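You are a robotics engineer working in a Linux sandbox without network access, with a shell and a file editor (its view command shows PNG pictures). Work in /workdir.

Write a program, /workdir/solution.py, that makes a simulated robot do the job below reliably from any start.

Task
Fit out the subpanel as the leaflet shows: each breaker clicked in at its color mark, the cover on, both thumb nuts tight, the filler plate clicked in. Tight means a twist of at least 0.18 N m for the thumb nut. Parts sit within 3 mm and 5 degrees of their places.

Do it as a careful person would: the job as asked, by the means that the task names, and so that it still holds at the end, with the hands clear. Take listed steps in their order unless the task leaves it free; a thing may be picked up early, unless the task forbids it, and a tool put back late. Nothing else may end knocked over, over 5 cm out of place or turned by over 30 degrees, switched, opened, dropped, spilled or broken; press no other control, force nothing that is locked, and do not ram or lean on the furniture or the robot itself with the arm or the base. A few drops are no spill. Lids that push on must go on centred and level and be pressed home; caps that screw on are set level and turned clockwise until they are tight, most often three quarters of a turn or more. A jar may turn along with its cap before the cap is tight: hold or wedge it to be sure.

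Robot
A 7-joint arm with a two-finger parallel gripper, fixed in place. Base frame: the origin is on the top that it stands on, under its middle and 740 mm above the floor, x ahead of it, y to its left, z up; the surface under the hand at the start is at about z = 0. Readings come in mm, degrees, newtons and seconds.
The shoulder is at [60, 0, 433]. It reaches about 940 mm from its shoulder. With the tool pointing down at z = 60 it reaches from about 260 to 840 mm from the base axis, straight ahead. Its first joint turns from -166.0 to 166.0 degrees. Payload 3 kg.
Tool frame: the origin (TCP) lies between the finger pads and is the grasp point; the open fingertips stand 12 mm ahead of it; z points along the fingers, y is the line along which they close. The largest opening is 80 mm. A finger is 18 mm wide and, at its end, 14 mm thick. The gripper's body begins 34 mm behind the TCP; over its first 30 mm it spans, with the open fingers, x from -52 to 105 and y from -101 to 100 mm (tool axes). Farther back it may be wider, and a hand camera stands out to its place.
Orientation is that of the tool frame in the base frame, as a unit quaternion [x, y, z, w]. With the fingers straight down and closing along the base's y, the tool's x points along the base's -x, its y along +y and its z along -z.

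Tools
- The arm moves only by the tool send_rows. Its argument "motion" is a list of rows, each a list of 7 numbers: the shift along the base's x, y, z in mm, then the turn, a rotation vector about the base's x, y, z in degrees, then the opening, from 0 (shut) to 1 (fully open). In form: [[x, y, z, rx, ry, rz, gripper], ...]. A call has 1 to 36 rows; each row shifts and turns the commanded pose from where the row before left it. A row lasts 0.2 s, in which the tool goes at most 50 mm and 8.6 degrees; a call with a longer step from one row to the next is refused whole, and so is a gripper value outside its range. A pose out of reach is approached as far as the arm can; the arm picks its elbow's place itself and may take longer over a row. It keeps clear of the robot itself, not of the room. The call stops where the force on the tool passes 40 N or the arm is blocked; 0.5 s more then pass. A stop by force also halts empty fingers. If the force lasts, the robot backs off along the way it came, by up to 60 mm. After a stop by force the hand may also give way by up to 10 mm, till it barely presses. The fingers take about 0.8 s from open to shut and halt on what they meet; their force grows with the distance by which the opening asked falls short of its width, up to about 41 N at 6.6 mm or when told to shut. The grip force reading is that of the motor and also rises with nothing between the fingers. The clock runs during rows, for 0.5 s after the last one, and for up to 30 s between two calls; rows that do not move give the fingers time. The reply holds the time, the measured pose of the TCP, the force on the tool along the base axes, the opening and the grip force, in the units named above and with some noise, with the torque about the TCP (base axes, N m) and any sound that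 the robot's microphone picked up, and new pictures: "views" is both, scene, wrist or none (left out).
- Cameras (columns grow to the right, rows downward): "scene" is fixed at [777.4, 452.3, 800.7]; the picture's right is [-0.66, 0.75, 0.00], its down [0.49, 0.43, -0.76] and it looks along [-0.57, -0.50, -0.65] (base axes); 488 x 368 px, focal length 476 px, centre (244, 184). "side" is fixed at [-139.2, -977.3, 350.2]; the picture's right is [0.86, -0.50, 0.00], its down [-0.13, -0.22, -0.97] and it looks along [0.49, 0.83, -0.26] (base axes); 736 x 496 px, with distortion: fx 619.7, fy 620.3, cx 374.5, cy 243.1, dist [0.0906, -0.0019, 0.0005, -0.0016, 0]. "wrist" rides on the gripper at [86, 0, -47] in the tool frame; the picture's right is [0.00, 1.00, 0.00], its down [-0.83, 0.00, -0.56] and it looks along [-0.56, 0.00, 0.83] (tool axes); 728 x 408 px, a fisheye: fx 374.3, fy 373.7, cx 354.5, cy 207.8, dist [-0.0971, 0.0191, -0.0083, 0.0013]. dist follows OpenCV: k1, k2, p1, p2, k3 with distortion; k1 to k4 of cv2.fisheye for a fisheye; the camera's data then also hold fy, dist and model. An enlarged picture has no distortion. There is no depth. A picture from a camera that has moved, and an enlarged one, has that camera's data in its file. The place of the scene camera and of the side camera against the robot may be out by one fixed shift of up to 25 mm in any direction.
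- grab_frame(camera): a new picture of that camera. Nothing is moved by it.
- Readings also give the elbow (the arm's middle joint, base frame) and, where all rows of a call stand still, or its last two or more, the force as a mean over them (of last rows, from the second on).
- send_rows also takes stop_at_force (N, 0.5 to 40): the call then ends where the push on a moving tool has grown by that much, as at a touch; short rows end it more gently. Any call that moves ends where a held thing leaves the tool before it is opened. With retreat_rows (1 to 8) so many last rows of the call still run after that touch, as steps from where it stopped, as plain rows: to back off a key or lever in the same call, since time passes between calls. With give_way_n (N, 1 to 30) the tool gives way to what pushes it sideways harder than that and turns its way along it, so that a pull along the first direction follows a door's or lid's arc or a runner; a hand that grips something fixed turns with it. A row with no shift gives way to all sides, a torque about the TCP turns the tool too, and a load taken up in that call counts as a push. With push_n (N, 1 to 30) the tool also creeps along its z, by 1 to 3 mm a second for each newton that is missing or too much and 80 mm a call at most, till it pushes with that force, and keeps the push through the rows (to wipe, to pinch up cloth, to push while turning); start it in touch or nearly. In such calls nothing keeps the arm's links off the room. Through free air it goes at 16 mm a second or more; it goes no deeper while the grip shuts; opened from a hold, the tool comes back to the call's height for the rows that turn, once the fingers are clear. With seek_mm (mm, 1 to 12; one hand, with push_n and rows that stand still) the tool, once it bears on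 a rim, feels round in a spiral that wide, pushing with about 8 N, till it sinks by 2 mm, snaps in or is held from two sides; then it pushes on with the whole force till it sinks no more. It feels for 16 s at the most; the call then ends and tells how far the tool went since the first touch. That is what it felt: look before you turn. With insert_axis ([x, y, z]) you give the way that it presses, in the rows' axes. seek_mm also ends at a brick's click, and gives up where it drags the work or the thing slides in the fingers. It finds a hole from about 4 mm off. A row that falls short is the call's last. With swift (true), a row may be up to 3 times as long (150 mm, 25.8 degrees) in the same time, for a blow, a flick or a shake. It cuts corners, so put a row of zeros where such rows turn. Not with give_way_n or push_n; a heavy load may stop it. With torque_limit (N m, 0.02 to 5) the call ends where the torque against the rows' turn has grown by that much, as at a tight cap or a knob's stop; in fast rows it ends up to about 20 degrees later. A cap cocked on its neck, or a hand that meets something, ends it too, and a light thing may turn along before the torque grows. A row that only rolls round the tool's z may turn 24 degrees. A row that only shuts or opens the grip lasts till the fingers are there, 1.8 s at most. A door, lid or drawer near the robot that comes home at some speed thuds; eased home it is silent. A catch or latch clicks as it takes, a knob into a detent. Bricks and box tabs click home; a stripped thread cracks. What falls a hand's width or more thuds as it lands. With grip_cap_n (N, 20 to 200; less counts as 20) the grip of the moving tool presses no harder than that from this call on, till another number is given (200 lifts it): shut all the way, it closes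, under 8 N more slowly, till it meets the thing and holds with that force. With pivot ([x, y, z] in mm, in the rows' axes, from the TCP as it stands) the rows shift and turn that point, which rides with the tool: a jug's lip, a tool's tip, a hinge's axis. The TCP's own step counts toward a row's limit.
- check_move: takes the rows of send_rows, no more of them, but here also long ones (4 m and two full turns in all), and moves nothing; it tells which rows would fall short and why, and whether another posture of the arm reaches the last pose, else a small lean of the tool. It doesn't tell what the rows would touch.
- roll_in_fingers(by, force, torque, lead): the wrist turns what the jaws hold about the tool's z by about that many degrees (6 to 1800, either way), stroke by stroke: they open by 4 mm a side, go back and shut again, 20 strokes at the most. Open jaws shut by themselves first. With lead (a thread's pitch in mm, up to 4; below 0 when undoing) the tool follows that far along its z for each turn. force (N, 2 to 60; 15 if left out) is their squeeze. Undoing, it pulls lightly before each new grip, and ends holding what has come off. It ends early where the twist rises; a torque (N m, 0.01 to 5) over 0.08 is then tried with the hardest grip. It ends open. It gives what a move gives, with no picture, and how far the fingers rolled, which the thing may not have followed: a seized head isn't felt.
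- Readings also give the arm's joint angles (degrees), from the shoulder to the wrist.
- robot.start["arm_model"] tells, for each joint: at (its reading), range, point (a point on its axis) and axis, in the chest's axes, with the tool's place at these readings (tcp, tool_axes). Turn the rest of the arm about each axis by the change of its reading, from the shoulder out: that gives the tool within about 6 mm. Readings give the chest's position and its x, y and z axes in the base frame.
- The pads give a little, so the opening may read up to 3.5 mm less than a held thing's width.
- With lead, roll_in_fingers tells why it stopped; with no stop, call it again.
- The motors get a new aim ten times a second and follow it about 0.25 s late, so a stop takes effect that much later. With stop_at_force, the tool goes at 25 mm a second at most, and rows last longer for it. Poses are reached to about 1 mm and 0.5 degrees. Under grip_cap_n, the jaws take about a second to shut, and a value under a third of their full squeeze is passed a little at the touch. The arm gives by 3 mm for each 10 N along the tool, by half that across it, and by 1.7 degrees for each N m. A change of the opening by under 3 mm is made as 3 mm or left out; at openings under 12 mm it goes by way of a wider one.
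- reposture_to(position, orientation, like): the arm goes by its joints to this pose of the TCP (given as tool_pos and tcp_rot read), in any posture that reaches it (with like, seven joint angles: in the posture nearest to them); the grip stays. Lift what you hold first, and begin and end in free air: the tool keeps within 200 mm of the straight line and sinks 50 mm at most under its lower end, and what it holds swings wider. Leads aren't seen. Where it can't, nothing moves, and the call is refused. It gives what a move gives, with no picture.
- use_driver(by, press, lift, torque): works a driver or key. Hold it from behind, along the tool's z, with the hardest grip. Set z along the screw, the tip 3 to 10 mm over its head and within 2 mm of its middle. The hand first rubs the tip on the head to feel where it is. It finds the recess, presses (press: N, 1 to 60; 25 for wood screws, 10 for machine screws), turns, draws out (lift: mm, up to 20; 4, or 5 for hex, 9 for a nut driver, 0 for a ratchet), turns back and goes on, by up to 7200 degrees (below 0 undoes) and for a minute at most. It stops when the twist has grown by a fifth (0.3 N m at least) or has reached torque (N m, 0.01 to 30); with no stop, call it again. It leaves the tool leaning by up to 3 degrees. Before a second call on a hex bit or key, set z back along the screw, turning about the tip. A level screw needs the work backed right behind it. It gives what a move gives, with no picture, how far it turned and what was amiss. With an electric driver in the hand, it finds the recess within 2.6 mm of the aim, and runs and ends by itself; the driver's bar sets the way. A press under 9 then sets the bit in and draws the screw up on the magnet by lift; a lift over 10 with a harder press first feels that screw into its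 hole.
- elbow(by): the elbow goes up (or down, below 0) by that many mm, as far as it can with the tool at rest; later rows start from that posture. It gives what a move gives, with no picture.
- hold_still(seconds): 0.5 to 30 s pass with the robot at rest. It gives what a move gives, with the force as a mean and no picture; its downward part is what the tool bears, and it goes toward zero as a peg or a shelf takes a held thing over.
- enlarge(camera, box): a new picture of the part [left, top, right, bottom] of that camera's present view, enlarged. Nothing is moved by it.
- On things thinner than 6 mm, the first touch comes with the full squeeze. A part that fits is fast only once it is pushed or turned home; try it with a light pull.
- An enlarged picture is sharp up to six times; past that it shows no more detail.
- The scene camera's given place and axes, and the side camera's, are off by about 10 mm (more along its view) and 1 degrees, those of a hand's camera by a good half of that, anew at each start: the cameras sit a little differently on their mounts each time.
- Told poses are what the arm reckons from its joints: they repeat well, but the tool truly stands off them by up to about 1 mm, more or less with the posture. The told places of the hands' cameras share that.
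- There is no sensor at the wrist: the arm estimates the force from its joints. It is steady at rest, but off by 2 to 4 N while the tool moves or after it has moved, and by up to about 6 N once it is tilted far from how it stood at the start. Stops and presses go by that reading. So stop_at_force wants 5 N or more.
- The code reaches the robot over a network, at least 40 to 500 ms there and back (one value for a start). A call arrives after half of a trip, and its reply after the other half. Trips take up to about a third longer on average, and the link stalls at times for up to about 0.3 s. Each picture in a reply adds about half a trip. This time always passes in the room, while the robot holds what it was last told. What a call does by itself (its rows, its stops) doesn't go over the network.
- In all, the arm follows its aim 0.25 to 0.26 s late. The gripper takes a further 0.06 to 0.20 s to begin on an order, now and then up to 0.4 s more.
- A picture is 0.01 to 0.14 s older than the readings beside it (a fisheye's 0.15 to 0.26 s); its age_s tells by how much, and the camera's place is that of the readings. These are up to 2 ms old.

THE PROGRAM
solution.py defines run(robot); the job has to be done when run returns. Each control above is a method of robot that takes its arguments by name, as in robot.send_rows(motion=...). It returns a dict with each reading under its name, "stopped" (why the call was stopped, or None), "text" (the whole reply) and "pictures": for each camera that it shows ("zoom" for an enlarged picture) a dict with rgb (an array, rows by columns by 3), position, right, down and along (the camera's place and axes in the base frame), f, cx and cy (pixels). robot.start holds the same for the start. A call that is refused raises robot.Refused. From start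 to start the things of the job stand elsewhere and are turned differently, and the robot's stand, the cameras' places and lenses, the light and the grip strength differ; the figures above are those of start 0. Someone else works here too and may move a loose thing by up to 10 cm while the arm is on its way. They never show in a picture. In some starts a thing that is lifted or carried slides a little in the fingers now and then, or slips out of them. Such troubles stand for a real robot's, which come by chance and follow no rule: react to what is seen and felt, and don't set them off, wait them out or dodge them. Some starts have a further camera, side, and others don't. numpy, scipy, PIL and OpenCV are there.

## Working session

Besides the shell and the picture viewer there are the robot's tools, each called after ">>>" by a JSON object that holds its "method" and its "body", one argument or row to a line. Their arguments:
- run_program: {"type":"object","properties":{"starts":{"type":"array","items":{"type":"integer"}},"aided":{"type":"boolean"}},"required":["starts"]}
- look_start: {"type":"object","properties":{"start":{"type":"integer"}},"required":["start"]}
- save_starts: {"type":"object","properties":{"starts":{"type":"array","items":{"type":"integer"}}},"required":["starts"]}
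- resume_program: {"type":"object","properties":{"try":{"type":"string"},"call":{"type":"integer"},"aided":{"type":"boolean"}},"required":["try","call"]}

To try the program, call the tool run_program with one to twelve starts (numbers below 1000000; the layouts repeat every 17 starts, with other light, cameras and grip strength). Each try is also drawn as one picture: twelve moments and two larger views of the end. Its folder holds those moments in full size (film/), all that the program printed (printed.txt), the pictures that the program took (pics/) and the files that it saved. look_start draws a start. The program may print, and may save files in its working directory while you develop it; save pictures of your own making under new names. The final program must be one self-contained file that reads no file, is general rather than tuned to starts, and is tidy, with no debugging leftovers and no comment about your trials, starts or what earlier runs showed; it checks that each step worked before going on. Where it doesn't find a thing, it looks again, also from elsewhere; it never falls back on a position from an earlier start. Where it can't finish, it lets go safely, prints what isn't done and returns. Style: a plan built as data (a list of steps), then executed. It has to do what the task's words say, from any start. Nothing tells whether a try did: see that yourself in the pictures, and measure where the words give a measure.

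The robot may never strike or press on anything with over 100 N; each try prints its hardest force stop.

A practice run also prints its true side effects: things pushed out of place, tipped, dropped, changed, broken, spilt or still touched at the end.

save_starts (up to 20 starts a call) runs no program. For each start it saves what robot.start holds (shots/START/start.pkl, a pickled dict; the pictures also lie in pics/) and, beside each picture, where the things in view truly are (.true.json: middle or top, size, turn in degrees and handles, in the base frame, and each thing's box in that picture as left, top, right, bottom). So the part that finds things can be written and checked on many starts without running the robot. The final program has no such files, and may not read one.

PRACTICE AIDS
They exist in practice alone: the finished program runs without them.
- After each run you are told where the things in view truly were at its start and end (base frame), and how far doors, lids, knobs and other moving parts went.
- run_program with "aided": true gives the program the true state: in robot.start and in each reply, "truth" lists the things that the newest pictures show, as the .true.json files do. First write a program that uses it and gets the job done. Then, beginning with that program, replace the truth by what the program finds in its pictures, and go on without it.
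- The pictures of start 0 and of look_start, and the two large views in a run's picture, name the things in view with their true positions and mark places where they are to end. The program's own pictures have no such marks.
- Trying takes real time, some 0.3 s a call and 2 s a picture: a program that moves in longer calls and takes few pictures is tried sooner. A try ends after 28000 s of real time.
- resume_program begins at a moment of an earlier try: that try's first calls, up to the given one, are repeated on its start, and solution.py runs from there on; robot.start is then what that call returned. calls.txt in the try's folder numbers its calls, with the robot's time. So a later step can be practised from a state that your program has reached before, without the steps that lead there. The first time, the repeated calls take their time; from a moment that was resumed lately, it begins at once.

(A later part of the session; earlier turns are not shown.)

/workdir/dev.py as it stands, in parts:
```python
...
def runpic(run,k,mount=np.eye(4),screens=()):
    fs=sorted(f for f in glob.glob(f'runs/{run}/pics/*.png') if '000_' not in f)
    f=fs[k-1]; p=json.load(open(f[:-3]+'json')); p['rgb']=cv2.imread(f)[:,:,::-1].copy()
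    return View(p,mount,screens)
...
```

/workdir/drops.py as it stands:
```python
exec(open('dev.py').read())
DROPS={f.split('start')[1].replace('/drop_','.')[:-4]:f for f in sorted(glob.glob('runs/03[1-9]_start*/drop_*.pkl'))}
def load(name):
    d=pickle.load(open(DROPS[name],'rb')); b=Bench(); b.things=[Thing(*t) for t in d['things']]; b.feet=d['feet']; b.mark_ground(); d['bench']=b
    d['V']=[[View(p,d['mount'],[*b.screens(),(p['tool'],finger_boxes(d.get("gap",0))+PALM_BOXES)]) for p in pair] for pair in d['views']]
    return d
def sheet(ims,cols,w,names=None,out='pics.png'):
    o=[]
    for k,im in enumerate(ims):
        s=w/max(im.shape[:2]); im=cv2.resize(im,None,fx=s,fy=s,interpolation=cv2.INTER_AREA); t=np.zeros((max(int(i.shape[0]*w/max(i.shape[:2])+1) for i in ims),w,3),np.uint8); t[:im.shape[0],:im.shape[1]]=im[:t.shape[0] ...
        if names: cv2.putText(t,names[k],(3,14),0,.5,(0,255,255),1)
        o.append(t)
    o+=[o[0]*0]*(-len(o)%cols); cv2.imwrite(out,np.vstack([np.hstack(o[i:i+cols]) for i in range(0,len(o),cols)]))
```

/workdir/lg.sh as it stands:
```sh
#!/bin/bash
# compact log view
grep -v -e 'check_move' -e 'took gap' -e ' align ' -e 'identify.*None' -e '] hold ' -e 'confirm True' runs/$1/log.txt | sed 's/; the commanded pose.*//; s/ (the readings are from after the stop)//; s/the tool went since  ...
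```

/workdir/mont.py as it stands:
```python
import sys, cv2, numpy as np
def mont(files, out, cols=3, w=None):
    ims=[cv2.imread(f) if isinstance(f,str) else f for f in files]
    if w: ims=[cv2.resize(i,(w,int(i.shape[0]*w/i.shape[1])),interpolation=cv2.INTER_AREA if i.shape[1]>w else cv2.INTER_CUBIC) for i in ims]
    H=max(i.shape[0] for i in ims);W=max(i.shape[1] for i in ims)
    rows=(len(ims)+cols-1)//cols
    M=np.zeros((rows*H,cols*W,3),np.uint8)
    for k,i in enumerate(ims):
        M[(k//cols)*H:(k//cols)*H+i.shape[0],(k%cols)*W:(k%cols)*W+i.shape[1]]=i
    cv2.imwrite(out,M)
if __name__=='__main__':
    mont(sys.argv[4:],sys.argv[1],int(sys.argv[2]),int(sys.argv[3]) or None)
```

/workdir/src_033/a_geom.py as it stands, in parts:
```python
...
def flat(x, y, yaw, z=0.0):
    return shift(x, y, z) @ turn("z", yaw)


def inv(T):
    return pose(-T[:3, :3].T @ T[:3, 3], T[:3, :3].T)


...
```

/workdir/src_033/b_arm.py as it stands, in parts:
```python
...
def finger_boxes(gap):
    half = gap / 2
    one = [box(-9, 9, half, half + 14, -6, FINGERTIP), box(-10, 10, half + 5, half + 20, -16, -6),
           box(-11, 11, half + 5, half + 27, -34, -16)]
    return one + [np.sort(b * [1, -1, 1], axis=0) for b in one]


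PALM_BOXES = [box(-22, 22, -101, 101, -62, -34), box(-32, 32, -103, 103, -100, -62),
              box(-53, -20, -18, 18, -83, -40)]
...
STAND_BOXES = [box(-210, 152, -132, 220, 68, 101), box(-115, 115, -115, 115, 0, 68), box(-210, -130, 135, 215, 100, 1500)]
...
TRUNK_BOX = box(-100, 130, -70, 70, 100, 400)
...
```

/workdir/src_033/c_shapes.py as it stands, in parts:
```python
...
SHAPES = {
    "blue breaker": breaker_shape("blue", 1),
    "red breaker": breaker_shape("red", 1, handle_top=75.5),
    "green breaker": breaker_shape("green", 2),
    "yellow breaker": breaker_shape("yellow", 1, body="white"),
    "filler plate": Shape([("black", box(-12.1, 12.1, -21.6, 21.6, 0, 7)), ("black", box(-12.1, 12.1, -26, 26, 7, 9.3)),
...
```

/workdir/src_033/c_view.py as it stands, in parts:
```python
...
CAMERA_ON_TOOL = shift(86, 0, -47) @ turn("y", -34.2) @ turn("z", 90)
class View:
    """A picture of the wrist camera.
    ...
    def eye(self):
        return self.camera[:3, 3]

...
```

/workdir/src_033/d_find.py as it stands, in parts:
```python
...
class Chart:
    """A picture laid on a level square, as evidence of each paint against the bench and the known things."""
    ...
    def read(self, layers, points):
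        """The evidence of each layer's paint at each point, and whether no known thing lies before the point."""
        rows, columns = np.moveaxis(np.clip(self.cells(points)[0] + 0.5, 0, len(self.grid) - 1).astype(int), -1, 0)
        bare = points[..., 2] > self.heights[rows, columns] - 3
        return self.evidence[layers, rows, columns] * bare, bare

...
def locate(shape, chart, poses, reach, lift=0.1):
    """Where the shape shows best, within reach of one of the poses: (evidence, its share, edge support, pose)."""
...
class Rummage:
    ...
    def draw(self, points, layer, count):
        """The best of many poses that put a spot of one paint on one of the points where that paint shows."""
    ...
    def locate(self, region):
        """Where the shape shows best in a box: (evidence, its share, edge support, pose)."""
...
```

```bash
cd /workdir && sed -n '/#514 /,/#584 /p' runs/033_start6012/moves.txt | cut -c1-230 | sed 's/stopped: stopped in //' | head -80
```

```text
   #514 849.5 send_rows 4 [-0.1 -0.  70.   0.   0.   0. ] {} -> [454.6, 372.3, 181.6] F[0.4, 0.5, 0.7] gap 38.5 []
   #515 851.1 send_rows 1 [0. 0. 0. 0. 0. 0.] {} -> [454.6, 372.6, 181.9] F[0.4, 0.6, 0.6] gap 23.6 []
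   #516 854.6 reposture_to 0  {} -> [795.8, 192.9, 135.4] F[0.2, 0.0, 0.3] gap 23.6 []
   #517 855.4 send_rows 1 [0. 0. 0. 0. 0. 0.] {} -> [795.5, 193.2, 135.2] F[0.2, -0.1, 0.3] gap 23.6 []
   #518 enlarge pic50
   #519 855.4 check_move 13 [-356.8   86.8  -23.1   -0.     0.   -37.1] {} -> None FNone gap None ['every row is in reach']
   #520 857.2 send_rows 1 [-0.7 -0.   0.   0.  -0.   0.1] {} -> [795.5, 193.2, 135.2] F[0.2, 0.0, 0.2] gap 23.6 []
   #521 861.1 send_rows 5 [  0.    0.  -83.1   0.    0.    0. ] {'stop_at_force': 8} -> [794.6, 193.2, 52.4] F[1.4, -0.3, 1.4] gap 23.6 []
   #522 862.1 send_rows 2 [0. 0. 0. 0. 0. 0.] {} -> [794.3, 193.1, 51.9] F[1.4, -0.3, 1.2] gap 23.6 []
   #523 863.8 send_rows 2 [  0.3   0.2 -28.    0.2  -0.2   0.3] {'stop_at_force': 8} -> [794.9, 193.2, 23.7] F[1.4, -1.1, 0.4] gap 23.6 []
   #524 865.0 send_rows 1 [0. 0. 0. 0. 0. 0.] {} -> [794.8, 193.1, 23.4] F[1.6, -0.9, -0.1] gap 0.0 []
   #525 866.2 send_rows 1 [0. 0. 0. 0. 0. 0.] {} -> [794.8, 193.0, 23.3] F[1.7, -0.9, -0.1] gap 23.9 []
   #526 867.2 send_rows 2 [0. 0. 0. 0. 0. 0.] {} -> [794.8, 193.0, 23.4] F[1.6, -0.9, -0.1] gap 23.9 []
   #527 869.0 send_rows 6 [ -0.2  -0.2 111.6   0.    0.    0. ] {} -> [794.6, 193.7, 134.8] F[1.9, -0.6, -0.4] gap 23.9 []
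   #528 870.2 send_rows 1 [0. 0. 0. 0. 0. 0.] {} -> [794.9, 193.9, 135.2] F[1.7, -0.6, 0.3] gap 0.0 []
   #529 872.2 reposture_to 0  {} -> [664.7, 158.8, 486.9] F[1.5, 0.5, 0.9] gap 0.0 []
   #530 873.1 send_rows 1 [0. 0. 0. 0. 0. 0.] {} -> [665.2, 158.5, 487.6] F[1.7, 0.6, 1.0] gap 0.0 []
   #531 grab_frame pic51
   #532 enlarge pic52
   #533 enlarge pic53
   #534 885.7 reposture_to 0  {} -> [838.8, 196.4, 135.1] F[1.2, -0.7, -0.1] gap 0.0 []
   #535 886.5 send_rows 1 [0. 0. 0. 0. 0. 0.] {} -> [838.8, 196.3, 135.2] F[1.2, -0.7, -0.1] gap 0.0 []
   #536 enlarge pic54
   #537 886.5 check_move 5 [ -33.4  -16.9 -110.7    0.     0.     0. ] {} -> None FNone gap None ['every row is in reach']
   #538 888.2 send_rows 1 [-2.2 -2.1  0.  -0.   0.   0.1] {} -> [836.4, 194.4, 135.2] F[1.2, -0.4, 0.2] gap 0.0 []
   #539 892.5 send_rows 5 [ 25.1   6.3 -88.6   0.    0.    0. ] {'stop_at_force': 8} -> [861.7, 200.0, 45.8] F[0.4, 0.7, 1.0] gap 0.0 []
   #540 893.5 send_rows 2 [0. 0. 0. 0. 0. 0.] {} -> [861.8, 200.1, 46.4] F[0.5, 0.7, 1.0] gap 0.0 []
   #541 895.9 send_rows 8 [ 16.7   4.4 -18.1   0.1  -0.1   0.1] {'stop_at_force': 8} -> [877.1, 204.4, 35.0] F[1.0, -0.9, 0.5] gap 0.0 ["stopped in row 8: the force on the tool changed by as much as was asked; the commanded pose n
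   #542 896.9 send_rows 2 [0. 0. 0. 0. 0. 0.] {} -> [877.2, 204.3, 35.3] F[0.8, -0.9, 0.2] gap 0.0 []
   #543 898.6 send_rows 5 [-42.1 -10.6  99.7   0.    0.    0. ] {} -> [834.8, 193.4, 134.5] F[0.9, 0.3, -1.0] gap 0.0 []
   #544 903.6 reposture_to 0  {} -> [666.9, 152.0, 487.0] F[2.3, 0.7, 0.3] gap 0.0 []
   #545 904.4 send_rows 1 [0. 0. 0. 0. 0. 0.] {} -> [667.1, 151.8, 487.2] F[2.3, 0.8, 0.2] gap 0.0 []
   #546 grab_frame pic55
   #547 enlarge pic56
   #548 910.1 send_rows 1 [0. 0. 0. 0. 0. 0.] {} -> [667.0, 151.9, 487.1] F[2.4, 0.8, 0.2] gap 79.4 []
   #549 912.9 reposture_to 0  {} -> [787.9, 172.5, 306.7] F[0.7, -1.6, 0.2] gap 79.4 []
   #550 913.7 send_rows 1 [0. 0. 0. 0. 0. 0.] {} -> [787.6, 172.5, 306.9] F[0.4, -1.0, -0.1] gap 79.4 []
   #551 enlarge pic57
   #552 917.8 reposture_to 0  {} -> [820.0, 285.3, 307.0] F[0.8, -0.3, -0.5] gap 79.4 []
   #553 918.6 send_rows 1 [0. 0. 0. 0. 0. 0.] {} -> [820.0, 285.3, 307.1] F[0.8, -0.1, -0.7] gap 79.4 []
   #554 enlarge pic58
   #555 921.8 reposture_to 0  {} -> [871.0, 134.6, 317.7] F[-0.2, 0.3, 0.3] gap 79.4 []
   #556 922.6 send_rows 1 [0. 0. 0. 0. 0. 0.] {} -> [870.9, 135.7, 318.2] F[-0.2, 0.7, 1.0] gap 79.4 []
   #557 enlarge pic59
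   #558 930.4 reposture_to 0  {} -> [819.5, 198.1, 181.1] F[1.1, 0.2, 0.3] gap 79.4 []
   #559 931.2 send_rows 1 [0. 0. 0. 0. 0. 0.] {} -> [819.6, 197.7, 181.2] F[1.1, 0.2, 0.3] gap 79.4 []
   #560 enlarge pic60
   #561 935.9 reposture_to 0  {} -> [835.9, 256.3, 181.4] F[1.7, 0.1, -0.1] gap 79.4 []
   #562 936.7 send_rows 1 [0. 0. 0. 0. 0. 0.] {} -> [836.0, 256.2, 181.7] F[1.6, 0.3, -0.1] gap 79.4 []
   #563 enlarge pic61
   #564 940.6 reposture_to 0  {} -> [871.3, 169.8, 192.5] F[0.4, 0.4, -0.7] gap 79.4 []
   #565 941.4 send_rows 1 [0. 0. 0. 0. 0. 0.] {} -> [871.2, 169.8, 192.4] F[0.3, 0.4, -0.7] gap 79.4 []
   #566 enlarge pic62
   #567 950.6 send_rows 1 [0. 0. 0. 0. 0. 0.] {} -> [871.2, 169.8, 192.3] F[0.4, 0.3, -0.5] gap 0.0 []
   #568 952.6 reposture_to 0  {} -> [839.3, 202.0, 134.7] F[0.7, -0.1, -0.1] gap 0.0 []
   #569 953.4 send_rows 1 [0. 0. 0. 0. 0. 0.] {} -> [839.4, 202.0, 134.9] F[0.7, -0.1, -0.1] gap 0.0 []
   #570 enlarge pic63
   #571 953.4 check_move 5 [ -33.4   37.8 -110.7    0.     0.     0. ] {} -> None FNone gap None ['every row is in reach']
   #572 955.2 send_rows 1 [ 0.  -0.1  0.   0.   0.   0.2] {} -> [839.4, 202.0, 134.8] F[0.7, -0.1, -0.1] gap 0.0 []
   #573 959.6 send_rows 5 [ 25.1   6.3 -88.6   0.    0.    0. ] {'stop_at_force': 8} -> [864.3, 208.5, 46.7] F[0.4, 0.4, 0.7] gap 0.0 []
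   #574 960.6 send_rows 2 [0. 0. 0. 0. 0. 0.] {} -> [864.1, 208.6, 46.5] F[0.4, 0.5, 0.7] gap 0.0 []
   #575 963.5 send_rows 10 [ 17.2   4.2 -18.2   0.1   0.1   0.1] {'stop_at_force': 8} -> [882.2, 213.0, 34.0] F[0.4, -0.4, -0.7] gap 0.0 ["stopped in row 10: the force on the tool changed by as much as was asked; the commanded pos
   #576 964.5 send_rows 2 [0. 0. 0. 0. 0. 0.] {} -> [882.4, 213.0, 34.4] F[0.5, -0.6, -1.0] gap 0.0 []
   #577 966.1 send_rows 5 [-42.3 -10.5 100.6   0.    0.    0. ] {} -> [839.4, 202.6, 133.9] F[0.6, 1.0, -0.8] gap 0.0 []
   #578 971.1 reposture_to 0  {} -> [665.3, 157.3, 487.1] F[2.0, 0.1, 0.6] gap 0.0 []
   #579 971.9 send_rows 1 [0. 0. 0. 0. 0. 0.] {} -> [665.4, 157.3, 486.9] F[1.9, 0.1, 0.6] gap 0.0 []
   #580 grab_frame pic64
   #581 enlarge pic65
   #582 982.4 reposture_to 0  {} -> [839.5, 202.2, 134.9] F[-0.2, 0.1, -0.1] gap 0.0 []
   #583 983.2 send_rows 1 [0. 0. 0. 0. 0. 0.] {} -> [839.5, 202.3, 135.0] F[-0.2, 0.1, 0.0] gap 0.0 []
   #584 enlarge pic66
```

```bash
cd /workdir && bash lg.sh 033_start6005 170 | grep -v -e identify -e ' roll ' | sed -n 1,150p
```

```text
[5 t7 p1] found panel [316.47 146.56  53.79] -91.0 [0.56 0.29] 
[8 t11 p2] found leaflet [599.18 145.35 144.35] -91.5 [0.81 0.78] 
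[27 t46 p9] found cover [237.31 509.96  13.86] -76.6 [0.8  0.67] 
[39 t52 p19] LEG the blue breaker at slot 1 stage cost 39 tilt 13 w 42 [ 352. -257.   12.] -> [ 350. -250.    0.] [-94.  21.  35. 162. -13.  -2. -64.] 1.3s
[55 t111 p21] lower -1.27 off [-0.09  0.89] [-3.  -1.7  0.3]
[58 t115 p21] LEG the blue breaker at slot 1 final cost 54 tilt 0 w 42 [ 350. -250.   37.] -> [281. 239.  40.] [ -23.   34.  -24.  126. -149.  -26.   48.] 0.2s
      #75 ['went: [-2.1, 1.6, 0.2]', 'sank
[75 t152 p23] feel True off [-1.75 -1.96  0.5 ]
      #78 ['heard: snap', "changed by as much as was asked
[82 t160 p23] STEP the blue breaker at slot 1 True real 568
[82 t160 p23] LEG the red breaker at slot 2 stage cost 29 tilt 22 w 42 [ 493. -173.   12.] -> [ 350. -250.    0.] [-86.  34.  45. 148.  -9.   6. -80.] 4.1s
[100 t200 p25] lower -0.64 off [1.22 0.12] [1.3 0.6 0.5]
[103 t203 p25] LEG the red breaker at slot 2 final cost 70 tilt 0 w 42 [ 350. -250.   38.] -> [281. 214.  40.] [ -67.   36.   36.  128.  135.  -29. -176.] 0.2s
      #120 ['went: [0.7, -3.4, 0.3]', 'sank
[120 t240 p27] feel True off [3.05 0.78 1.3 ]
      #123 ['heard: snap', "changed by as much as was asked
[127 t248 p27] STEP the red breaker at slot 2 True real 859
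[127 t248 p27] LEG the green breaker at slot 3 stage cost 46 tilt 43 w 42 [444. -59.  25.] -> [400. -75.   0.] [  9.  36. -39. 129.  59.  72.   8.] 1.3s
[146 t287 p29] lower 0.33 off [-0.5 -1.4] [-0.5 -2.4  0.6]
[149 t290 p29] LEG the green breaker at slot 3 final cost 50 tilt 0 w 42 [400. -75.  37.] -> [280. 176.  40.] [-32.  30.  27. 134. 144. -23. -64.] 0.3s
the green breaker at slot 3: it has slid in the fingers
[162 t310 p31] RECOVER
      #164 ['the held thing left the tool
[199 t384 p46] rummage [397. -79.] 180 3 [688.24   0.04   0.33] [263.  105.9  78.8] [-0.01  0.96 -0.29] 
[208 t407 p49] rummage [310. 150.] 180 3 [484.64   0.04   0.13] [236.1  43.   42.5] [ 0.18  0.95 -0.25] 
[447 t937 p229] seek green breaker ['green breaker'] -> ['green breaker'] []
[447 t937 p229] NO LEG the green breaker at slot 3
[447 t937 p229] STEP the green breaker at slot 3 False real 3240
[447 t937 p229] LEG the red breaker at slot 5 stage cost 45 tilt 0 w 42 [ 322. -131.   12.] -> [ 383. -106.   12.] [ 32.  16. -35. 164.  76.  10.  32.] 3.4s
[464 t991 p231] lower 0.1 off [-1.08  0.18] [ 2.3  1.4 -0.7]
[467 t995 p231] LEG the red breaker at slot 5 stage cost 46 tilt 13 w 42 [ 350. -125.   12.] -> [ 350. -125.    0.] [  34.   19.  -51.  163.  101.   24. -144.] 1.1s
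[483 t1026 p233] lower -0.37 off [-0.8  -0.28] [ 0.1 -1.5  1. ]
[486 t1029 p233] LEG the red breaker at slot 5 final cost 50 tilt 0 w 42 [ 350. -125.   38.] -> [280. 138.  40.] [-41.  26.  26. 141. 143. -19. -72.] 0.2s
      #505 ['went: [-0.9, -3.3, -2.4]']
      #506 ['went: [1.1, -1.4, 0.2]']
[506 t1090 p235] feel False off [ 4.15  0.36 59.  ]
      #513 ['went: [-0.7, -0.5, -0.2]']
[513 t1114 p236] feel False off [-0.35 -0.84 60.4 ]
      #520 ['went: [1.1, -1.0, 0.0]']
[520 t1138 p237] feel False off [ 1.75  1.26 60.2 ]
      #527 ['went: [-3.9, 1.6, -0.4]']
[527 t1162 p238] feel False off [-1.44 -3.65 59.7 ]
      #534 ['went: [2.4, 2.0, -0.3]']
[534 t1187 p239] feel False off [-1.75  2.56 59.  ]
      #541 ['went: [1.8, 0.3, -0.3]']
[541 t1211 p240] feel False off [-0.05  1.96 59.6 ]
the red breaker at slot 5: it does not click in
[543 t1213 p241] RECOVER
[547 t1226 p241] lower 0.07 off [0.17 0.46] [0.4 0.5 0.3]
[550 t1230 p241] LEG the red breaker at slot 5 final cost 50 tilt 0 w 42 [ 350. -126.   38.] -> [280. 138.  40.] [  -9.   26.  -22.  139. -149.  -19.   32.] 0.2s
      #569 ['went: [-0.5, 0.5, -0.6]']
[569 t1278 p243] feel False off [-0.25 -0.44 60.5 ]
      #576 ['went: [-0.1, 0.2, 0.1]']
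[576 t1302 p244] feel False off [-0.65  0.76 60.2 ]
      #583 ['went: [0.9, 0.8, -0.4]']
[583 t1326 p245] feel False off [-1.45  1.16 59.5 ]
      #590 ['went: [-2.7, -2.9, 0.5]', 'passed its limit at 40 N
the red breaker at slot 5: it met something hard
[590 t1342 p246] RECOVER
[594 t1354 p246] lower 0.58 off [ 0.82 -1.28] [-0.4 -0.2  0.7]
[607 t1372 p249] rummage [ 349. -125.] 180 3 [9534.15    0.65    0.37] [ 350.  -126.    36.9] [-0.  0.  1.] 
[616 t1394 p252] rummage [ 350. -126.] 88 3 [9954.86    0.68    0.52] [ 350.  -125.7   37.9] [-0.  0.  1.] 
[616 t1394 p252] seek red breaker ['red breaker'] -> [] [(([ 350., -126.,   38.]), False)]
[616 t1394 p252] LEG the red breaker at slot 5 final cost 50 tilt 0 w 42 [ 350. -126.   38.] -> [280. 138.  40.] [-41.  26.  26. 140. 144. -19. -72.] 0.2s
      #634 ['went: [1.5, 2.9, -1.0]']
[634 t1447 p254] feel False off [-3.05  2.25 60.2 ]
      #641 ['went: [0.6, 1.5, -0.1]']
[641 t1471 p255] feel False off [-2.25  0.75 60.2 ]
      #648 ['went: [0.0, -2.2, 0.3]']
[648 t1495 p256] feel False off [ 1.95  0.66 60.2 ]
      #655 ['went: [-2.1, 3.1, -0.5]']
[655 t1519 p257] feel False off [-3.75 -2.15 59.6 ]
      #662 ['went: [0.2, -0.9, -0.6]']
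[662 t1544 p258] feel False off [ 0.59  0.47 61.14]
      #669 ['went: [3.7, 1.6, -0.3]']
[669 t1568 p259] feel False off [-2.01  3.87 60.74]
the red breaker at slot 5: it does not click in
[671 t1570 p260] RECOVER
[675 t1582 p260] lower 5.09 off [-0.35 -1.06] [ 1.6  1.8 -1. ]
[678 t1586 p260] LEG the red breaker at slot 5 final cost 50 tilt 0 w 42 [ 350. -126.   38.] -> [280. 138.  40.] [-41.  26.  25. 140. 144. -19. -72.] 0.3s
      #696 ['went: [1.3, 1.6, -0.8]']
[696 t1625 p262] feel False off [-2.25  1.85 61.  ]
      #703 ['went: [1.7, 0.4, -0.6]']
[703 t1649 p263] feel False off [-1.55  2.46 60.5 ]
      #710 ['went: [-0.8, -0.4, -0.6]']
[710 t1673 p264] feel False off [ 0.75 -0.84 60.2 ]
      #717 ['went: [1.0, 4.0, -0.9]']
[717 t1696 p265] feel False off [-4.45  1.15 59.6 ]
      #724 ['went: [-0.1, 4.1, 0.0]']
[724 t1721 p266] feel False off [-3.95  0.05 59.6 ]
      #731 ['went: [-3.6, -1.7, 0.3]', 'passed its limit at 40 N
the red breaker at slot 5: it met something hard
[731 t1739 p267] RECOVER
[735 t1752 p267] lower 0.86 off [-0.07 -1.14] [1.  0.5 1.5]
[738 t1755 p267] LEG the red breaker at slot 5 final cost 50 tilt 0 w 42 [ 350. -129.   38.] -> [280. 138.  40.] [ -10.   26.  -20.  139. -152.  -18. -144.] 0.3s
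      #751 ['the held thing left the tool
the red breaker at slot 5: the held thing left the tool
[752 t1778 p268] RECOVER
[758 t1786 p270] seek red breaker ['red breaker'] -> [] [(([ 338., -206.,   12.]), False)]
[758 t1786 p270] LEG the red breaker at slot 5 stage cost 34 tilt 22 w 42 [ 338. -206.   12.] -> [ 350. -125.    0.] [ -96.   28.   44.  146.  -13.   34. -136.] 1.7s
[775 t1826 p272] lower -0.44 off [1.4  0.16] [-1.9 -1.5  0. ]
[778 t1830 p272] LEG the red breaker at slot 5 final cost 66 tilt 0 w 42 [ 350. -125.   38.] -> [280. 138.  40.] [ -13.   26.  -15.  138. -158.  -18.   72.] 0.3s
      #797 ['went: [-0.5, -0.3, -1.0]']
[797 t1878 p274] feel False off [ 0.15 -0.54 60.3 ]
      #804 ['went: [-1.3, 4.3, -0.3]']
[804 t1902 p275] feel False off [-4.75 -0.05 60.3 ]
      #811 ['went: [-0.4, 0.8, -0.2]']
[811 t1926 p276] feel False off [-0.95  0.26 60.2 ]
      #818 ['went: [0.3, 3.2, -0.8]']
[818 t1950 p277] feel False off [-3.15  1.05 59.2 ]
      #825 ['went: [-0.6, -1.1, 0.2]']
[825 t1974 p278] feel False off [ 0.95 -0.44 59.6 ]
      #832 ['went: [-0.8, 0.8, 0.0]']
[832 t1998 p279] feel False off [-1.25 -1.04 59.5 ]
the red breaker at slot 5: it does not click in
[834 t1999 p280] RECOVER
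      #836 ['heard: thud', 'the held thing left the tool
[842 t2022 p280] STEP the red breaker at slot 5 False real 7466
[842 t2022 p280] LEG the blue breaker at slot 6 slide cost 12 tilt 38 w 0 [201. -81.  12.] -> [ 313. -116.   12.] [ -46.   12.   15.  163.   -5.   44. -176.] 1.5s
[855 t2048 p281] LEG the blue breaker at slot 6 stage cost 27 tilt 0 w 42 [ 276. -108.   12.] -> [ 387. -125.   12.] [ -26.   16.  -13.  158. -150.   -7.  -56.] 2.2s
[872 t2083 p283] lower -0.0 off [ 0.5 -0.3] [ 1.3 -0.1  1.1]
[875 t2088 p283] LEG the blue breaker at slot 6 stage cost 40 tilt 13 w 42 [ 350. -125.   12.] -> [ 350. -125.    0.] [ -99.   25.   45.  160. -130.    9.   72.] 1.4s
[890 t2118 p285] lower -0.57 off [-1.19 -0.09] [ 0.1 -1.2  0.9]
[893 t2122 p285] LEG the blue breaker at slot 6 final cost 59 tilt 0 w 42 [ 350. -125.   37.] -> [280. 112.  40.] [ -48.   28.   35.  143.  132.  -21. -120.] 0.2s
      #911 ['went: [-0.8, -1.3, 0.2]']
[911 t2168 p287] feel False off [ 1.65 -0.31 61.3 ]
      #918 ['went: [-4.0, 2.3, -0.2]']
[918 t2191 p288] feel False off [-1.84 -3.52 60.6 ]
      #925 ['went: [-2.3, 2.7, -0.3]']
[925 t2215 p289] feel False off [-2.64 -2.62 60.1 ]
      #932 ['went: [1.8, 3.3, -0.2]']
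[932 t2240 p290] feel False off [-3.35  1.88 59.9 ]
      #939 ['went: [-3.2, 3.0, -0.2]']
[939 t2265 p291] feel False off [-3.05 -2.92 60.1 ]
      #946 ['went: [1.7, -1.5, -0.3]']
[946 t2290 p292] feel False off [ 0.78  1.49 61.36]
the blue breaker at slot 6: it does not click in
[948 t2292 p293] RECOVER
[953 t2312 p293] lower -0.08 off [ 0.14 -1.33] [1.3 0.6 0. ]
[956 t2316 p293] LEG the blue breaker at slot 6 final cost 59 tilt 0 w 42 [ 350. -125.   37.] -> [280. 112.  40.] [ -47.   27.   34.  143.  132.  -20. -120.] 0.2s
      #974 ['went: [-3.0, 3.0, -0.3]']
[974 t2360 p295] feel False off [-3.14 -2.62 60.4 ]
      #981 ['went: [-1.4, -4.2, -0.1]']
[981 t2384 p296] feel False off [ 4.15 -1.31 60.5 ]
      #988 ['went: [-1.0, -1.1, -0.2]']
[988 t2409 p297] feel False off [ 0.95 -0.41 60.1 ]
      #995 ['went: [3.6, -0.3, -0.5]']
[995 t2433 p298] feel False off [ 0.35  3.89 59.5 ]
      #1002 ['went: [-3.6, 3.9, -0.1]']
[1002 t2458 p299] feel False off [-4.25 -3.12 59.9 ]
```

```bash
cd /workdir && sed -n '/#149 /,/#200 /p' runs/033_start6005/moves.txt | cut -c1-220 | head -60; grep -n '] hold' runs/033_start6005/log.txt | sed -n 1,8p; cat rum.py rum.sh; cat t20.py t21.py
```

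```text
   #149 290.3 send_rows 5 [ -0.  -51.3  67.9   0.    0.    0. ] {} -> [398.8, -126.9, 134.7] F[0.9, 1.9, -0.2] gap 55.8 []
   #150 291.4 send_rows 1 [0. 0. 0. 0. 0. 0.] {} -> [398.9, -127.2, 135.1] F[0.3, 2.1, 0.0] gap 55.8 []
   #151 294.7 reposture_to 0  {} -> [399.8, -74.5, 135.5] F[2.1, -0.1, -0.3] gap 55.8 []
   #152 295.5 send_rows 1 [0. 0. 0. 0. 0. 0.] {} -> [399.9, -74.8, 135.3] F[2.1, -0.2, -0.6] gap 55.8 []
   #153 enlarge pic30
   #154 295.5 check_move 13 [-119.5  250.7  -30.9    0.     0.    -0.1] {} -> None FNone gap None ['every row is in reach']
   #155 297.4 send_rows 1 [ 0.4 -1.8  0.  -0.1  0.  -0.5] {} -> [400.7, -76.7, 135.3] F[3.0, -0.2, -0.6] gap 55.8 []
   #156 299.7 send_rows 3 [ -0.   -0.1 -42.9   0.    0.    0. ] {'stop_at_force': 8} -> [400.1, -76.9, 91.4] F[-0.8, 0.4, 0.6] gap 55.8 []
   #157 300.7 send_rows 2 [0. 0. 0. 0. 0. 0.] {} -> [400.1, -76.9, 91.7] F[-0.8, 0.5, 0.6] gap 55.8 []
   #158 302.4 send_rows 2 [  0.3  -0.  -27.6   0.    0.1  -0.2] {'stop_at_force': 8} -> [400.5, -77.0, 64.6] F[-0.3, -1.2, 0.7] gap 55.8 []
   #159 304.0 send_rows 1 [0. 0. 0. 0. 0. 0.] {} -> [400.6, -77.2, 64.6] F[-0.7, -1.0, 2.3] gap 41.7 []
   #160 305.1 send_rows 1 [ 0.  0. 12.  0.  0.  0.] {'stop_at_force': 16} -> [400.5, -76.8, 76.2] F[-0.6, -1.6, -4.6] gap 41.7 []
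   #161 309.5 send_rows 19 [-119.9  238.6  105.     0.1   -0.     0.4] {} -> [281.0, 161.9, 182.0] F[1.6, -2.1, -2.6] gap 41.5 []
   #162 enlarge pic31
   #163 310.5 send_rows 1 [0. 0. 0. 0. 0. 0.] {} -> [281.1, 161.8, 182.0] F[1.7, -2.0, -2.8] gap 41.5 []
   #164 312.0 send_rows 17 [ 119.5 -236.7    0.     0.     0.     0.1] {} -> [307.7, 119.1, 181.4] F[1.3, 0.0, -1.0] gap 0.0 ['stopped in row 5: the held thing left the tool; the commanded pose is now the measured one']
   #165 313.6 hold_still 0  {'seconds': 1} -> [307.7, 119.1, 181.4] F[1.4, 0.1, -1.1] gap 0.0 []
   #166 321.4 send_rows 36 [  52.1 -110.3  -62.6   -0.    -0.1   -0.2] {'stop_at_force': 7.0} -> [357.8, 7.6, 120.7] F[0.3, -0.4, 0.4] gap 0.0 []
   #167 327.6 send_rows 28 [ 40.5 -85.8 -48.7  -0.   -0.1  -0.2] {'stop_at_force': 7.0} -> [397.0, -79.4, 73.2] F[-1.6, 0.9, -0.7] gap 0.0 []
   #168 330.0 send_rows 9 [  0.   0. -16.   0.   0.   0.] {'stop_at_force': 7.0} -> [397.0, -79.4, 56.7] F[-0.4, -0.1, 1.1] gap 0.0 []
   #169 331.0 send_rows 2 [0. 0. 0. 0. 0. 0.] {} -> [397.0, -79.4, 56.7] F[-0.5, -0.2, 1.0] gap 0.0 []
   #170 332.4 send_rows 4 [ 0.2 -0.  78.3  0.   0.   0. ] {} -> [397.6, -79.2, 135.7] F[1.7, -0.4, 0.8] gap 0.0 []
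   #171 335.1 reposture_to 0  {} -> [613.1, -115.2, 309.9] F[-2.3, 1.1, -1.9] gap 0.0 []
   #172 337.9 reposture_to 0  {} -> [454.0, -92.9, 472.9] F[2.2, 0.1, 0.5] gap 0.0 []
   #173 338.7 send_rows 1 [0. 0. 0. 0. 0. 0.] {} -> [454.0, -92.9, 472.9] F[2.1, 0.2, 0.5] gap 0.0 []
   #174 grab_frame pic32
   #175 enlarge pic33
   #176 enlarge pic34
   #177 enlarge pic35
   #178 350.4 reposture_to 0  {} -> [398.7, -221.2, 472.4] F[1.5, -0.8, -0.3] gap 0.0 []
   #179 351.9 send_rows 1 [0. 0. 0. 0. 0. 0.] {} -> [398.5, -222.0, 472.3] F[1.5, -0.7, -0.4] gap 0.0 []
   #180 grab_frame pic36
   #181 enlarge pic37
   #182 enlarge pic38
   #183 enlarge pic39
   #184 enlarge pic40
   #185 enlarge pic41
   #186 367.0 reposture_to 0  {} -> [461.6, 47.9, 473.1] F[2.3, -0.5, 0.6] gap 0.0 []
   #187 367.8 send_rows 1 [0. 0. 0. 0. 0. 0.] {} -> [462.1, 47.8, 472.9] F[1.6, -0.6, 0.5] gap 0.0 []
   #188 grab_frame pic42
   #189 enlarge pic43
   #190 373.2 send_rows 1 [0. 0. 0. 0. 0. 0.] {} -> [462.1, 47.7, 472.9] F[1.7, -0.5, 0.4] gap 79.7 []
   #191 375.3 reposture_to 0  {} -> [369.9, -11.0, 326.9] F[2.3, 1.3, -0.8] gap 79.7 []
   #192 376.1 send_rows 1 [0. 0. 0. 0. 0. 0.] {} -> [370.1, -10.5, 326.9] F[2.4, 1.3, -1.1] gap 79.7 []
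   #193 enlarge pic44
   #194 379.3 reposture_to 0  {} -> [496.5, -39.7, 316.1] F[1.8, 0.1, -0.5] gap 79.7 []
   #195 380.1 send_rows 1 [0. 0. 0. 0. 0. 0.] {} -> [496.2, -39.5, 316.2] F[1.6, -0.1, -0.3] gap 79.7 []
   #196 enlarge pic45
   #197 383.7 reposture_to 0  {} -> [336.9, -195.5, 305.7] F[-1.5, 0.4, -1.1] gap 79.7 []
   #198 384.5 send_rows 1 [0. 0. 0. 0. 0. 0.] {} -> [337.2, -195.2, 305.7] F[-1.4, 0.3, -1.0] gap 79.7 []
   #199 enlarge pic46
   #200 397.9 reposture_to 0  {} -> [305.2, 76.0, 326.7] F[2.2, -1.3, -0.4] gap 79.7 []
24:[52 t104 p21] hold 0.55 tool-frame shift [ 0.5   0.52 -0.5 ] turn [0.  0.9 0.3]
30:[70 t138 p23] hold 0.44 tool-frame shift [ 0.49  0.11 -1.12] turn [ 0.1 -0.4  0. ]
39:[97 t193 p25] hold 0.65 tool-frame shift [ 0.13  0.63 -1.04] turn [ 0.1 -1.1  0.3]
45:[115 t224 p27] hold 0.43 tool-frame shift [ 0.62  0.82 -0.21] turn [-0.1 -0.2 -0. ]
54:[143 t280 p29] hold 0.44 tool-frame shift [ 0.49  0.19 -0.89] turn [ 0.3 -0.5 -0.5]
60:[162 t310 p31] hold 0.23 tool-frame shift [-2.49  0.65  2.3 ] turn [0.3 6.2 0.4]
233:[461 t983 p231] hold 0.51 tool-frame shift [-1.    0.22  0.55] turn [ 1.  -0.7 -0.3]
239:[480 t1019 p233] hold 0.51 tool-frame shift [0.02 0.95 0.2 ] turn [ 0.1 -0.7  0.7]
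exec(open('drops.py').read())
import os
NAME={v:k for k,v in KIND.items()}; NAME['cover']='subpanel c'
def truths(d):
    return [t for t in d['truth'] if t['name'].startswith(NAME[d['kind']]) and 'tilt' in t and not any(k==d['kind'] and np.linalg.norm(apply(T,SHAPES[k].middle)-t['centre'])<6 for k,T,_ in d['things'])]
def find(d):
    h=d['half']; C=[Chart(p[0],d['point'],h+40,h/90,d['point'][2],d['bench'].things) for p in d['V']]
    global R; R=Rummage(SHAPES[d['kind']],C); return R.locate(d['point']*[1,1,0]+box(-h,h,-h,h,0,150))
if __name__=='__main__':
    ims=[];names=[]; out={}
    for n in sys.argv[2:] or DROPS:
        d=load(n); t0=time.process_time(); r=find(d); T=r[-1]; sh=SHAPES[d['kind']]; m=apply(T,sh.middle); out[n]=r
        tr=min(truths(d),key=lambda t:np.linalg.norm(m-t['centre']),default=None)
        print(n,f"{d['kind']:15s} {time.process_time()-t0:4.1f}s ev {r[0]:6.0f} share {r[1]:.2f} sup {r[2]:.2f} tilt {np.degrees(np.arccos(T[2,2])):3.0f}",(tr['tilt'],(m-tr['centre']).round(1)) if tr else None,'' if os.environ.get('V') is None else [(int(x[0]),round(x[2],2),int(np.degrees(np.arccos(x[3][2,2]))),int(np.linalg.norm(apply(x[3],sh.middle)-m))) for x in R.results],flush=True)
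    pickle.dump(out,open(sys.argv[1],'wb'))
#!/bin/bash
export OMP_NUM_THREADS=1 OPENBLAS_NUM_THREADS=1
a=(); b=(); k=0; for n in "$@"; do if ((k%2)); then b+=($n); else a+=($n); fi; k=$((k+1)); done
python3 rum.py /tmp/a.pkl ${a[@]} > /tmp/a.txt 2>&1 & python3 rum.py /tmp/b.pkl ${b[@]} > /tmp/b.txt 2>&1; wait; cat /tmp/a.txt /tmp/b.txt | sed 's/array//g; s/np.float64//g' | sort
exec(open('rum.py').read().split("if __name__")[0])
# list drops whose true thing lies in the panel
for n in DROPS:
    d=pickle.load(open(DROPS[n],'rb'))
    if 'breaker' not in d['kind']: continue
    P=[T for k,T,_ in d['things'] if k=='panel'][0]
    for t in truths(d):
        l=apply(inv(P),t['centre'])
        if abs(l[0])<140 and abs(l[1])<115: print(n,d['kind'][:5],round(d['half']),len(d['views']),l.round(),t['tilt'],t['yaw'],end=' | ')
exec(open('rum.py').read().split("if __name__")[0])
ims=[];names=[]
for n in sys.argv[1:]:
    d=load(n); P=d['bench'].all('panel')[0].pose
    t=min(truths(d),key=lambda t:np.linalg.norm(apply(inv(P),t['centre'])[:2]))
    for p in d['V']:
        v=p[0]; u=v.project(np.array(t['centre'],float)); r=int(85/v.grain(np.array(t['centre'],float)))
        im=(255*(v.rgb[:,:,::-1]/255.)**.6).astype(np.uint8); im=cv2.copyMakeBorder(im,r*2,r*2,r*2,r*2,0)
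        x,y=(u+2*r).astype(int); ims.append(im[y-r:y+r,x-r:x+r].copy()); names.append(f'{n} {t["tilt"]} {v.rgb.shape[0]}px r{r}')
    while len(ims)%3: ims.append(ims[-1]*0); names.append('')
sheet(ims,6,250,names)
```

```bash
cd /workdir && cat dev.py drops.py && cat > cal.py <<'E'
exec(open('dev.py').read())
import glob,json
def pics(run):
    out=[]
    for f in sorted(glob.glob(f'runs/{run}/pics/*_wrist.json'))[1:9]:
        d=json.load(open(f)); d['rgb']=cv2.imread(f[:-4]+'png')[:,:,::-1].copy(); out.append(d)
    return out
E
python3 -c "
import json;print(json.load(open('runs/033_start6007/pics/015_wrist.json')))"
```

```text
import sys,glob,pickle,time,json
for f in ('a_geom','b_arm','c_view','c_shapes','d_find','e_hand','f_plan','g_look','h_job'): exec(open(f'src/{f}.py').read())
from mont import mont
np.set_printoptions(suppress=True,precision=2,linewidth=170)
KIND={'fif':'blue breaker','twe':'red breaker','dou':'green breaker','gro':'yellow breaker','fil':'filler plate','thu':'thumb nut'}
def draw(view,items,w=None):
    im=(255*(view.rgb[:,:,::-1]/255.)**.75).astype(np.uint8).copy()
    for shape,T in items:
        P,_=edge_points(shape,2.); ok=~rays_blocked(apply(inv(T),view.eye),P,shape.boxes)
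        for u in view.project(apply(T,P[ok])): cv2.circle(im,(int(round(u[0]*8)),int(round(u[1]*8))),8,(0,255,0),-1,cv2.LINE_AA,3)
    return im if w is None else cv2.resize(im,(w,w*im.shape[0]//im.shape[1]),interpolation=cv2.INTER_AREA)
def runpic(run,k,mount=np.eye(4),screens=()):
    fs=sorted(f for f in glob.glob(f'runs/{run}/pics/*.png') if '000_' not in f)
    f=fs[k-1]; p=json.load(open(f[:-3]+'json')); p['rgb']=cv2.imread(f)[:,:,::-1].copy()
    return View(p,mount,screens)
def state(run,n=None):
    fs=sorted(glob.glob(f'runs/{run}/state_*.pkl'),key=lambda s:int(s.split('_')[-1][:-4]))
    return pickle.load(open(fs[0] if n is None else f'runs/{run}/state_{n}.pkl','rb'))
exec(open('dev.py').read())
DROPS={f.split('start')[1].replace('/drop_','.')[:-4]:f for f in sorted(glob.glob('runs/03[1-9]_start*/drop_*.pkl'))}
def load(name):
    d=pickle.load(open(DROPS[name],'rb')); b=Bench(); b.things=[Thing(*t) for t in d['things']]; b.feet=d['feet']; b.mark_ground(); d['bench']=b
    d['V']=[[View(p,d['mount'],[*b.screens(),(p['tool'],finger_boxes(d.get("gap",0))+PALM_BOXES)]) for p in pair] for pair in d['views']]
    return d
def sheet(ims,cols,w,names=None,out='pics.png'):
    o=[]
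    for k,im in enumerate(ims):
        s=w/max(im.shape[:2]); im=cv2.resize(im,None,fx=s,fy=s,interpolation=cv2.INTER_AREA); t=np.zeros((max(int(i.shape[0]*w/max(i.shape[:2])+1) for i in ims),w,3),np.uint8); t[:im.shape[0],:im.shape[1]]=im[:t.shape[0],:w]
        if names: cv2.putText(t,names[k],(3,14),0,.5,(0,255,255),1)
        o.append(t)
    o+=[o[0]*0]*(-len(o)%cols); cv2.imwrite(out,np.vstack([np.hstack(o[i:i+cols]) for i in range(0,len(o),cols)]))
{'position': [204.7, -229.9, 447.5], 'right': [0.7232, 0.6906, -0.0007], 'down': [0.5719, -0.5983, 0.5612], 'along': [0.3873, -0.4062, -0.8276], 'f': 374.3, 'cx': 354.5, 'cy': 207.8, 'fy': 373.7, 'dist': [-0.0971, 0.0191, -0.0083, 0.0013], 'model': 'fisheye', 'age_s': 0.193}
```

```bash
cd /workdir && cat > c1.py <<'E'
exec(open('drops.py').read())
run='033_start6007'
P=flat(310,-250,-90)
ims=[draw(runpic(run,k),[(SHAPES['panel'],P)]) for k in range(1,9)]
sheet(ims,3,600,[str(k) for k in range(1,9)])
E
python3 c1.py
```

```text
(no output)
```

View /workdir/pics.png

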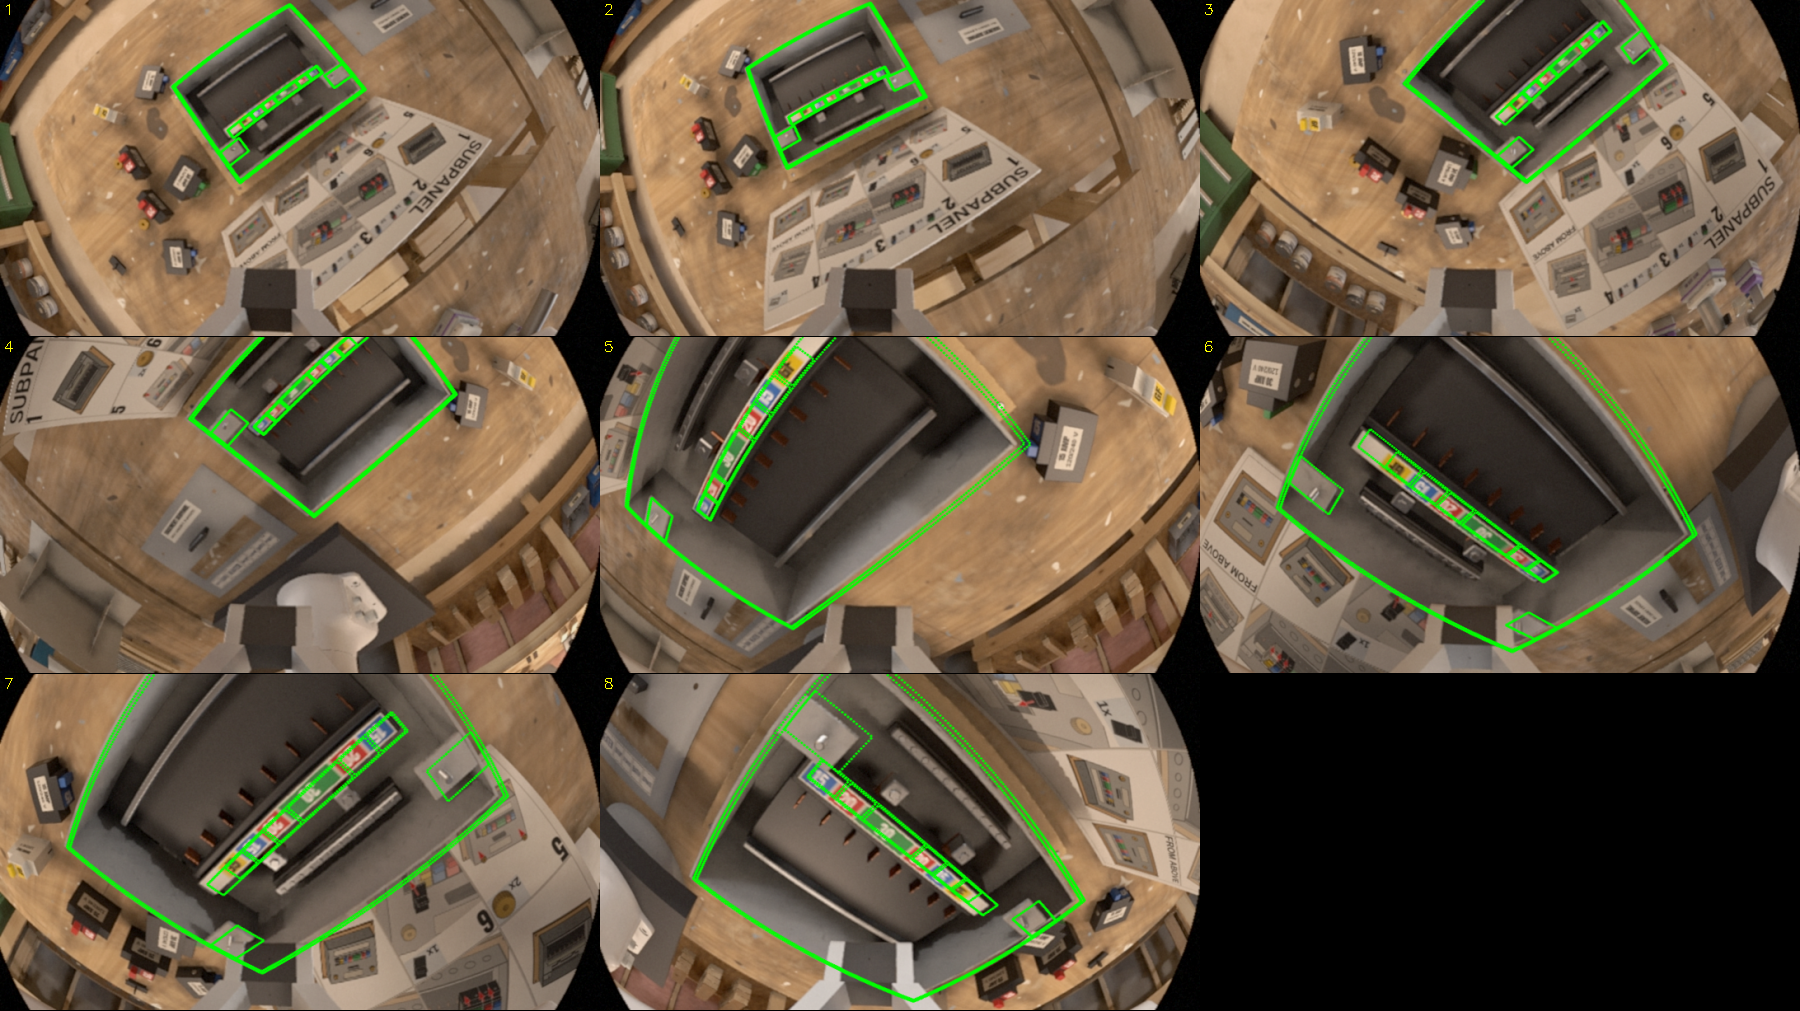

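```bash
cd /workdir && ls runs | sed 's/_start.*//' | uniq -c | tail -14 | tr '\n' ';'; cat > cal.py <<'E'
exec(open('drops.py').read())
import re,os
def calviews(run):
    fs=sorted(f for f in glob.glob(f'runs/{run}/pics/*.png') if '000_' not in f)
    out=[]
    for f in fs:
        if 'wrist' not in f: break
        p=json.load(open(f[:-3]+'json')); p['rgb']=cv2.imread(f)[:,:,::-1].copy()
        v=View(p,np.eye(4)); v.screens=[(np.eye(4),[*STAND_BOXES,TRUNK_BOX]),(v.told@inv(CAMERA_ON_TOOL),finger_boxes(0)+PALM_BOXES)]
        out.append(v)
    low=[k for k,v in enumerate(out) if v.eye[2]<300]
    if len(low)<4: return None
    k=low[0]
    return out[:k-2], out[k-2:k+4]
def first(views):
    shape=SHAPES['panel']
    for view in views:
        chart = Chart(view, view.eye, 720, 4.0)
        _, share, support, T = locate(shape, chart, [flat(*view.eye[:2], yaw) for yaw in range(0, 360, 12)], 400, lift=5)
        if share > 0.4 and support > 0.25 and share * support > 0.15: return view,T
RUNS=[os.path.basename(r) for r in sorted(glob.glob('runs/03[0-9]_start*'))+sorted(glob.glob('runs/02[4-9]_start*'))]
if __name__=='__main__':
    part=int(sys.argv[1]); out={}
    for run in RUNS[part::2]:
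        try: c=calviews(run)
        except Exception as e: c=None
        if not c or not c[0]: continue
        r=first(c[0])
        if r: out[run]=(c[0].index(r[0]),r[1])
    pickle.dump(out,open(f'/tmp/first{part}.pkl','wb')); print(len(out))
E
export OMP_NUM_THREADS=1 OPENBLAS_NUM_THREADS=1; time (python3 cal.py 0 & python3 cal.py 1; wait)
```

```text
      1 020;      4 021;      3 022;      2 023;     12 024;     12 025;      1 026;      1 027;      1 028;      1 029;     12 030;     12 031;     12 032;     12 033;12
12
real	0m22.673s
user	0m38.589s
sys	0m3.937s
```

```bash
cd /workdir && ls runs/031_start5000/pics | head -20 | tr '\n' ' '; echo; ls runs/025_*/ -d | head -2; ls runs/025_start3012/pics | head -30 | tr '\n' ' '; du -sh runs; python3 -c "
import pickle
print(sorted(list(pickle.load(open('/tmp/first0.pkl','rb')))+list(pickle.load(open('/tmp/first1.pkl','rb')))))"
```

```text
runs/025_start2007/
runs/025_start2011/
3.9G	runs
['032_start5012', '032_start5013', '032_start5014', '032_start5015', '032_start5016', '032_start5017', '032_start5018', '032_start5019', '032_start5020', '032_start5021', '032_start5022', '032_start5023', '033_start6003', '033_start6005', '033_start6006', '033_start6007', '033_start6008', '033_start6011', '033_start6012', '033_start6013', '033_start6014', '033_start6015', '033_start6016', '033_start6017']ls: cannot access 'runs/031_start5000/pics': No such file or directory
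ls: cannot access 'runs/025_start3012/pics': No such file or directory
```

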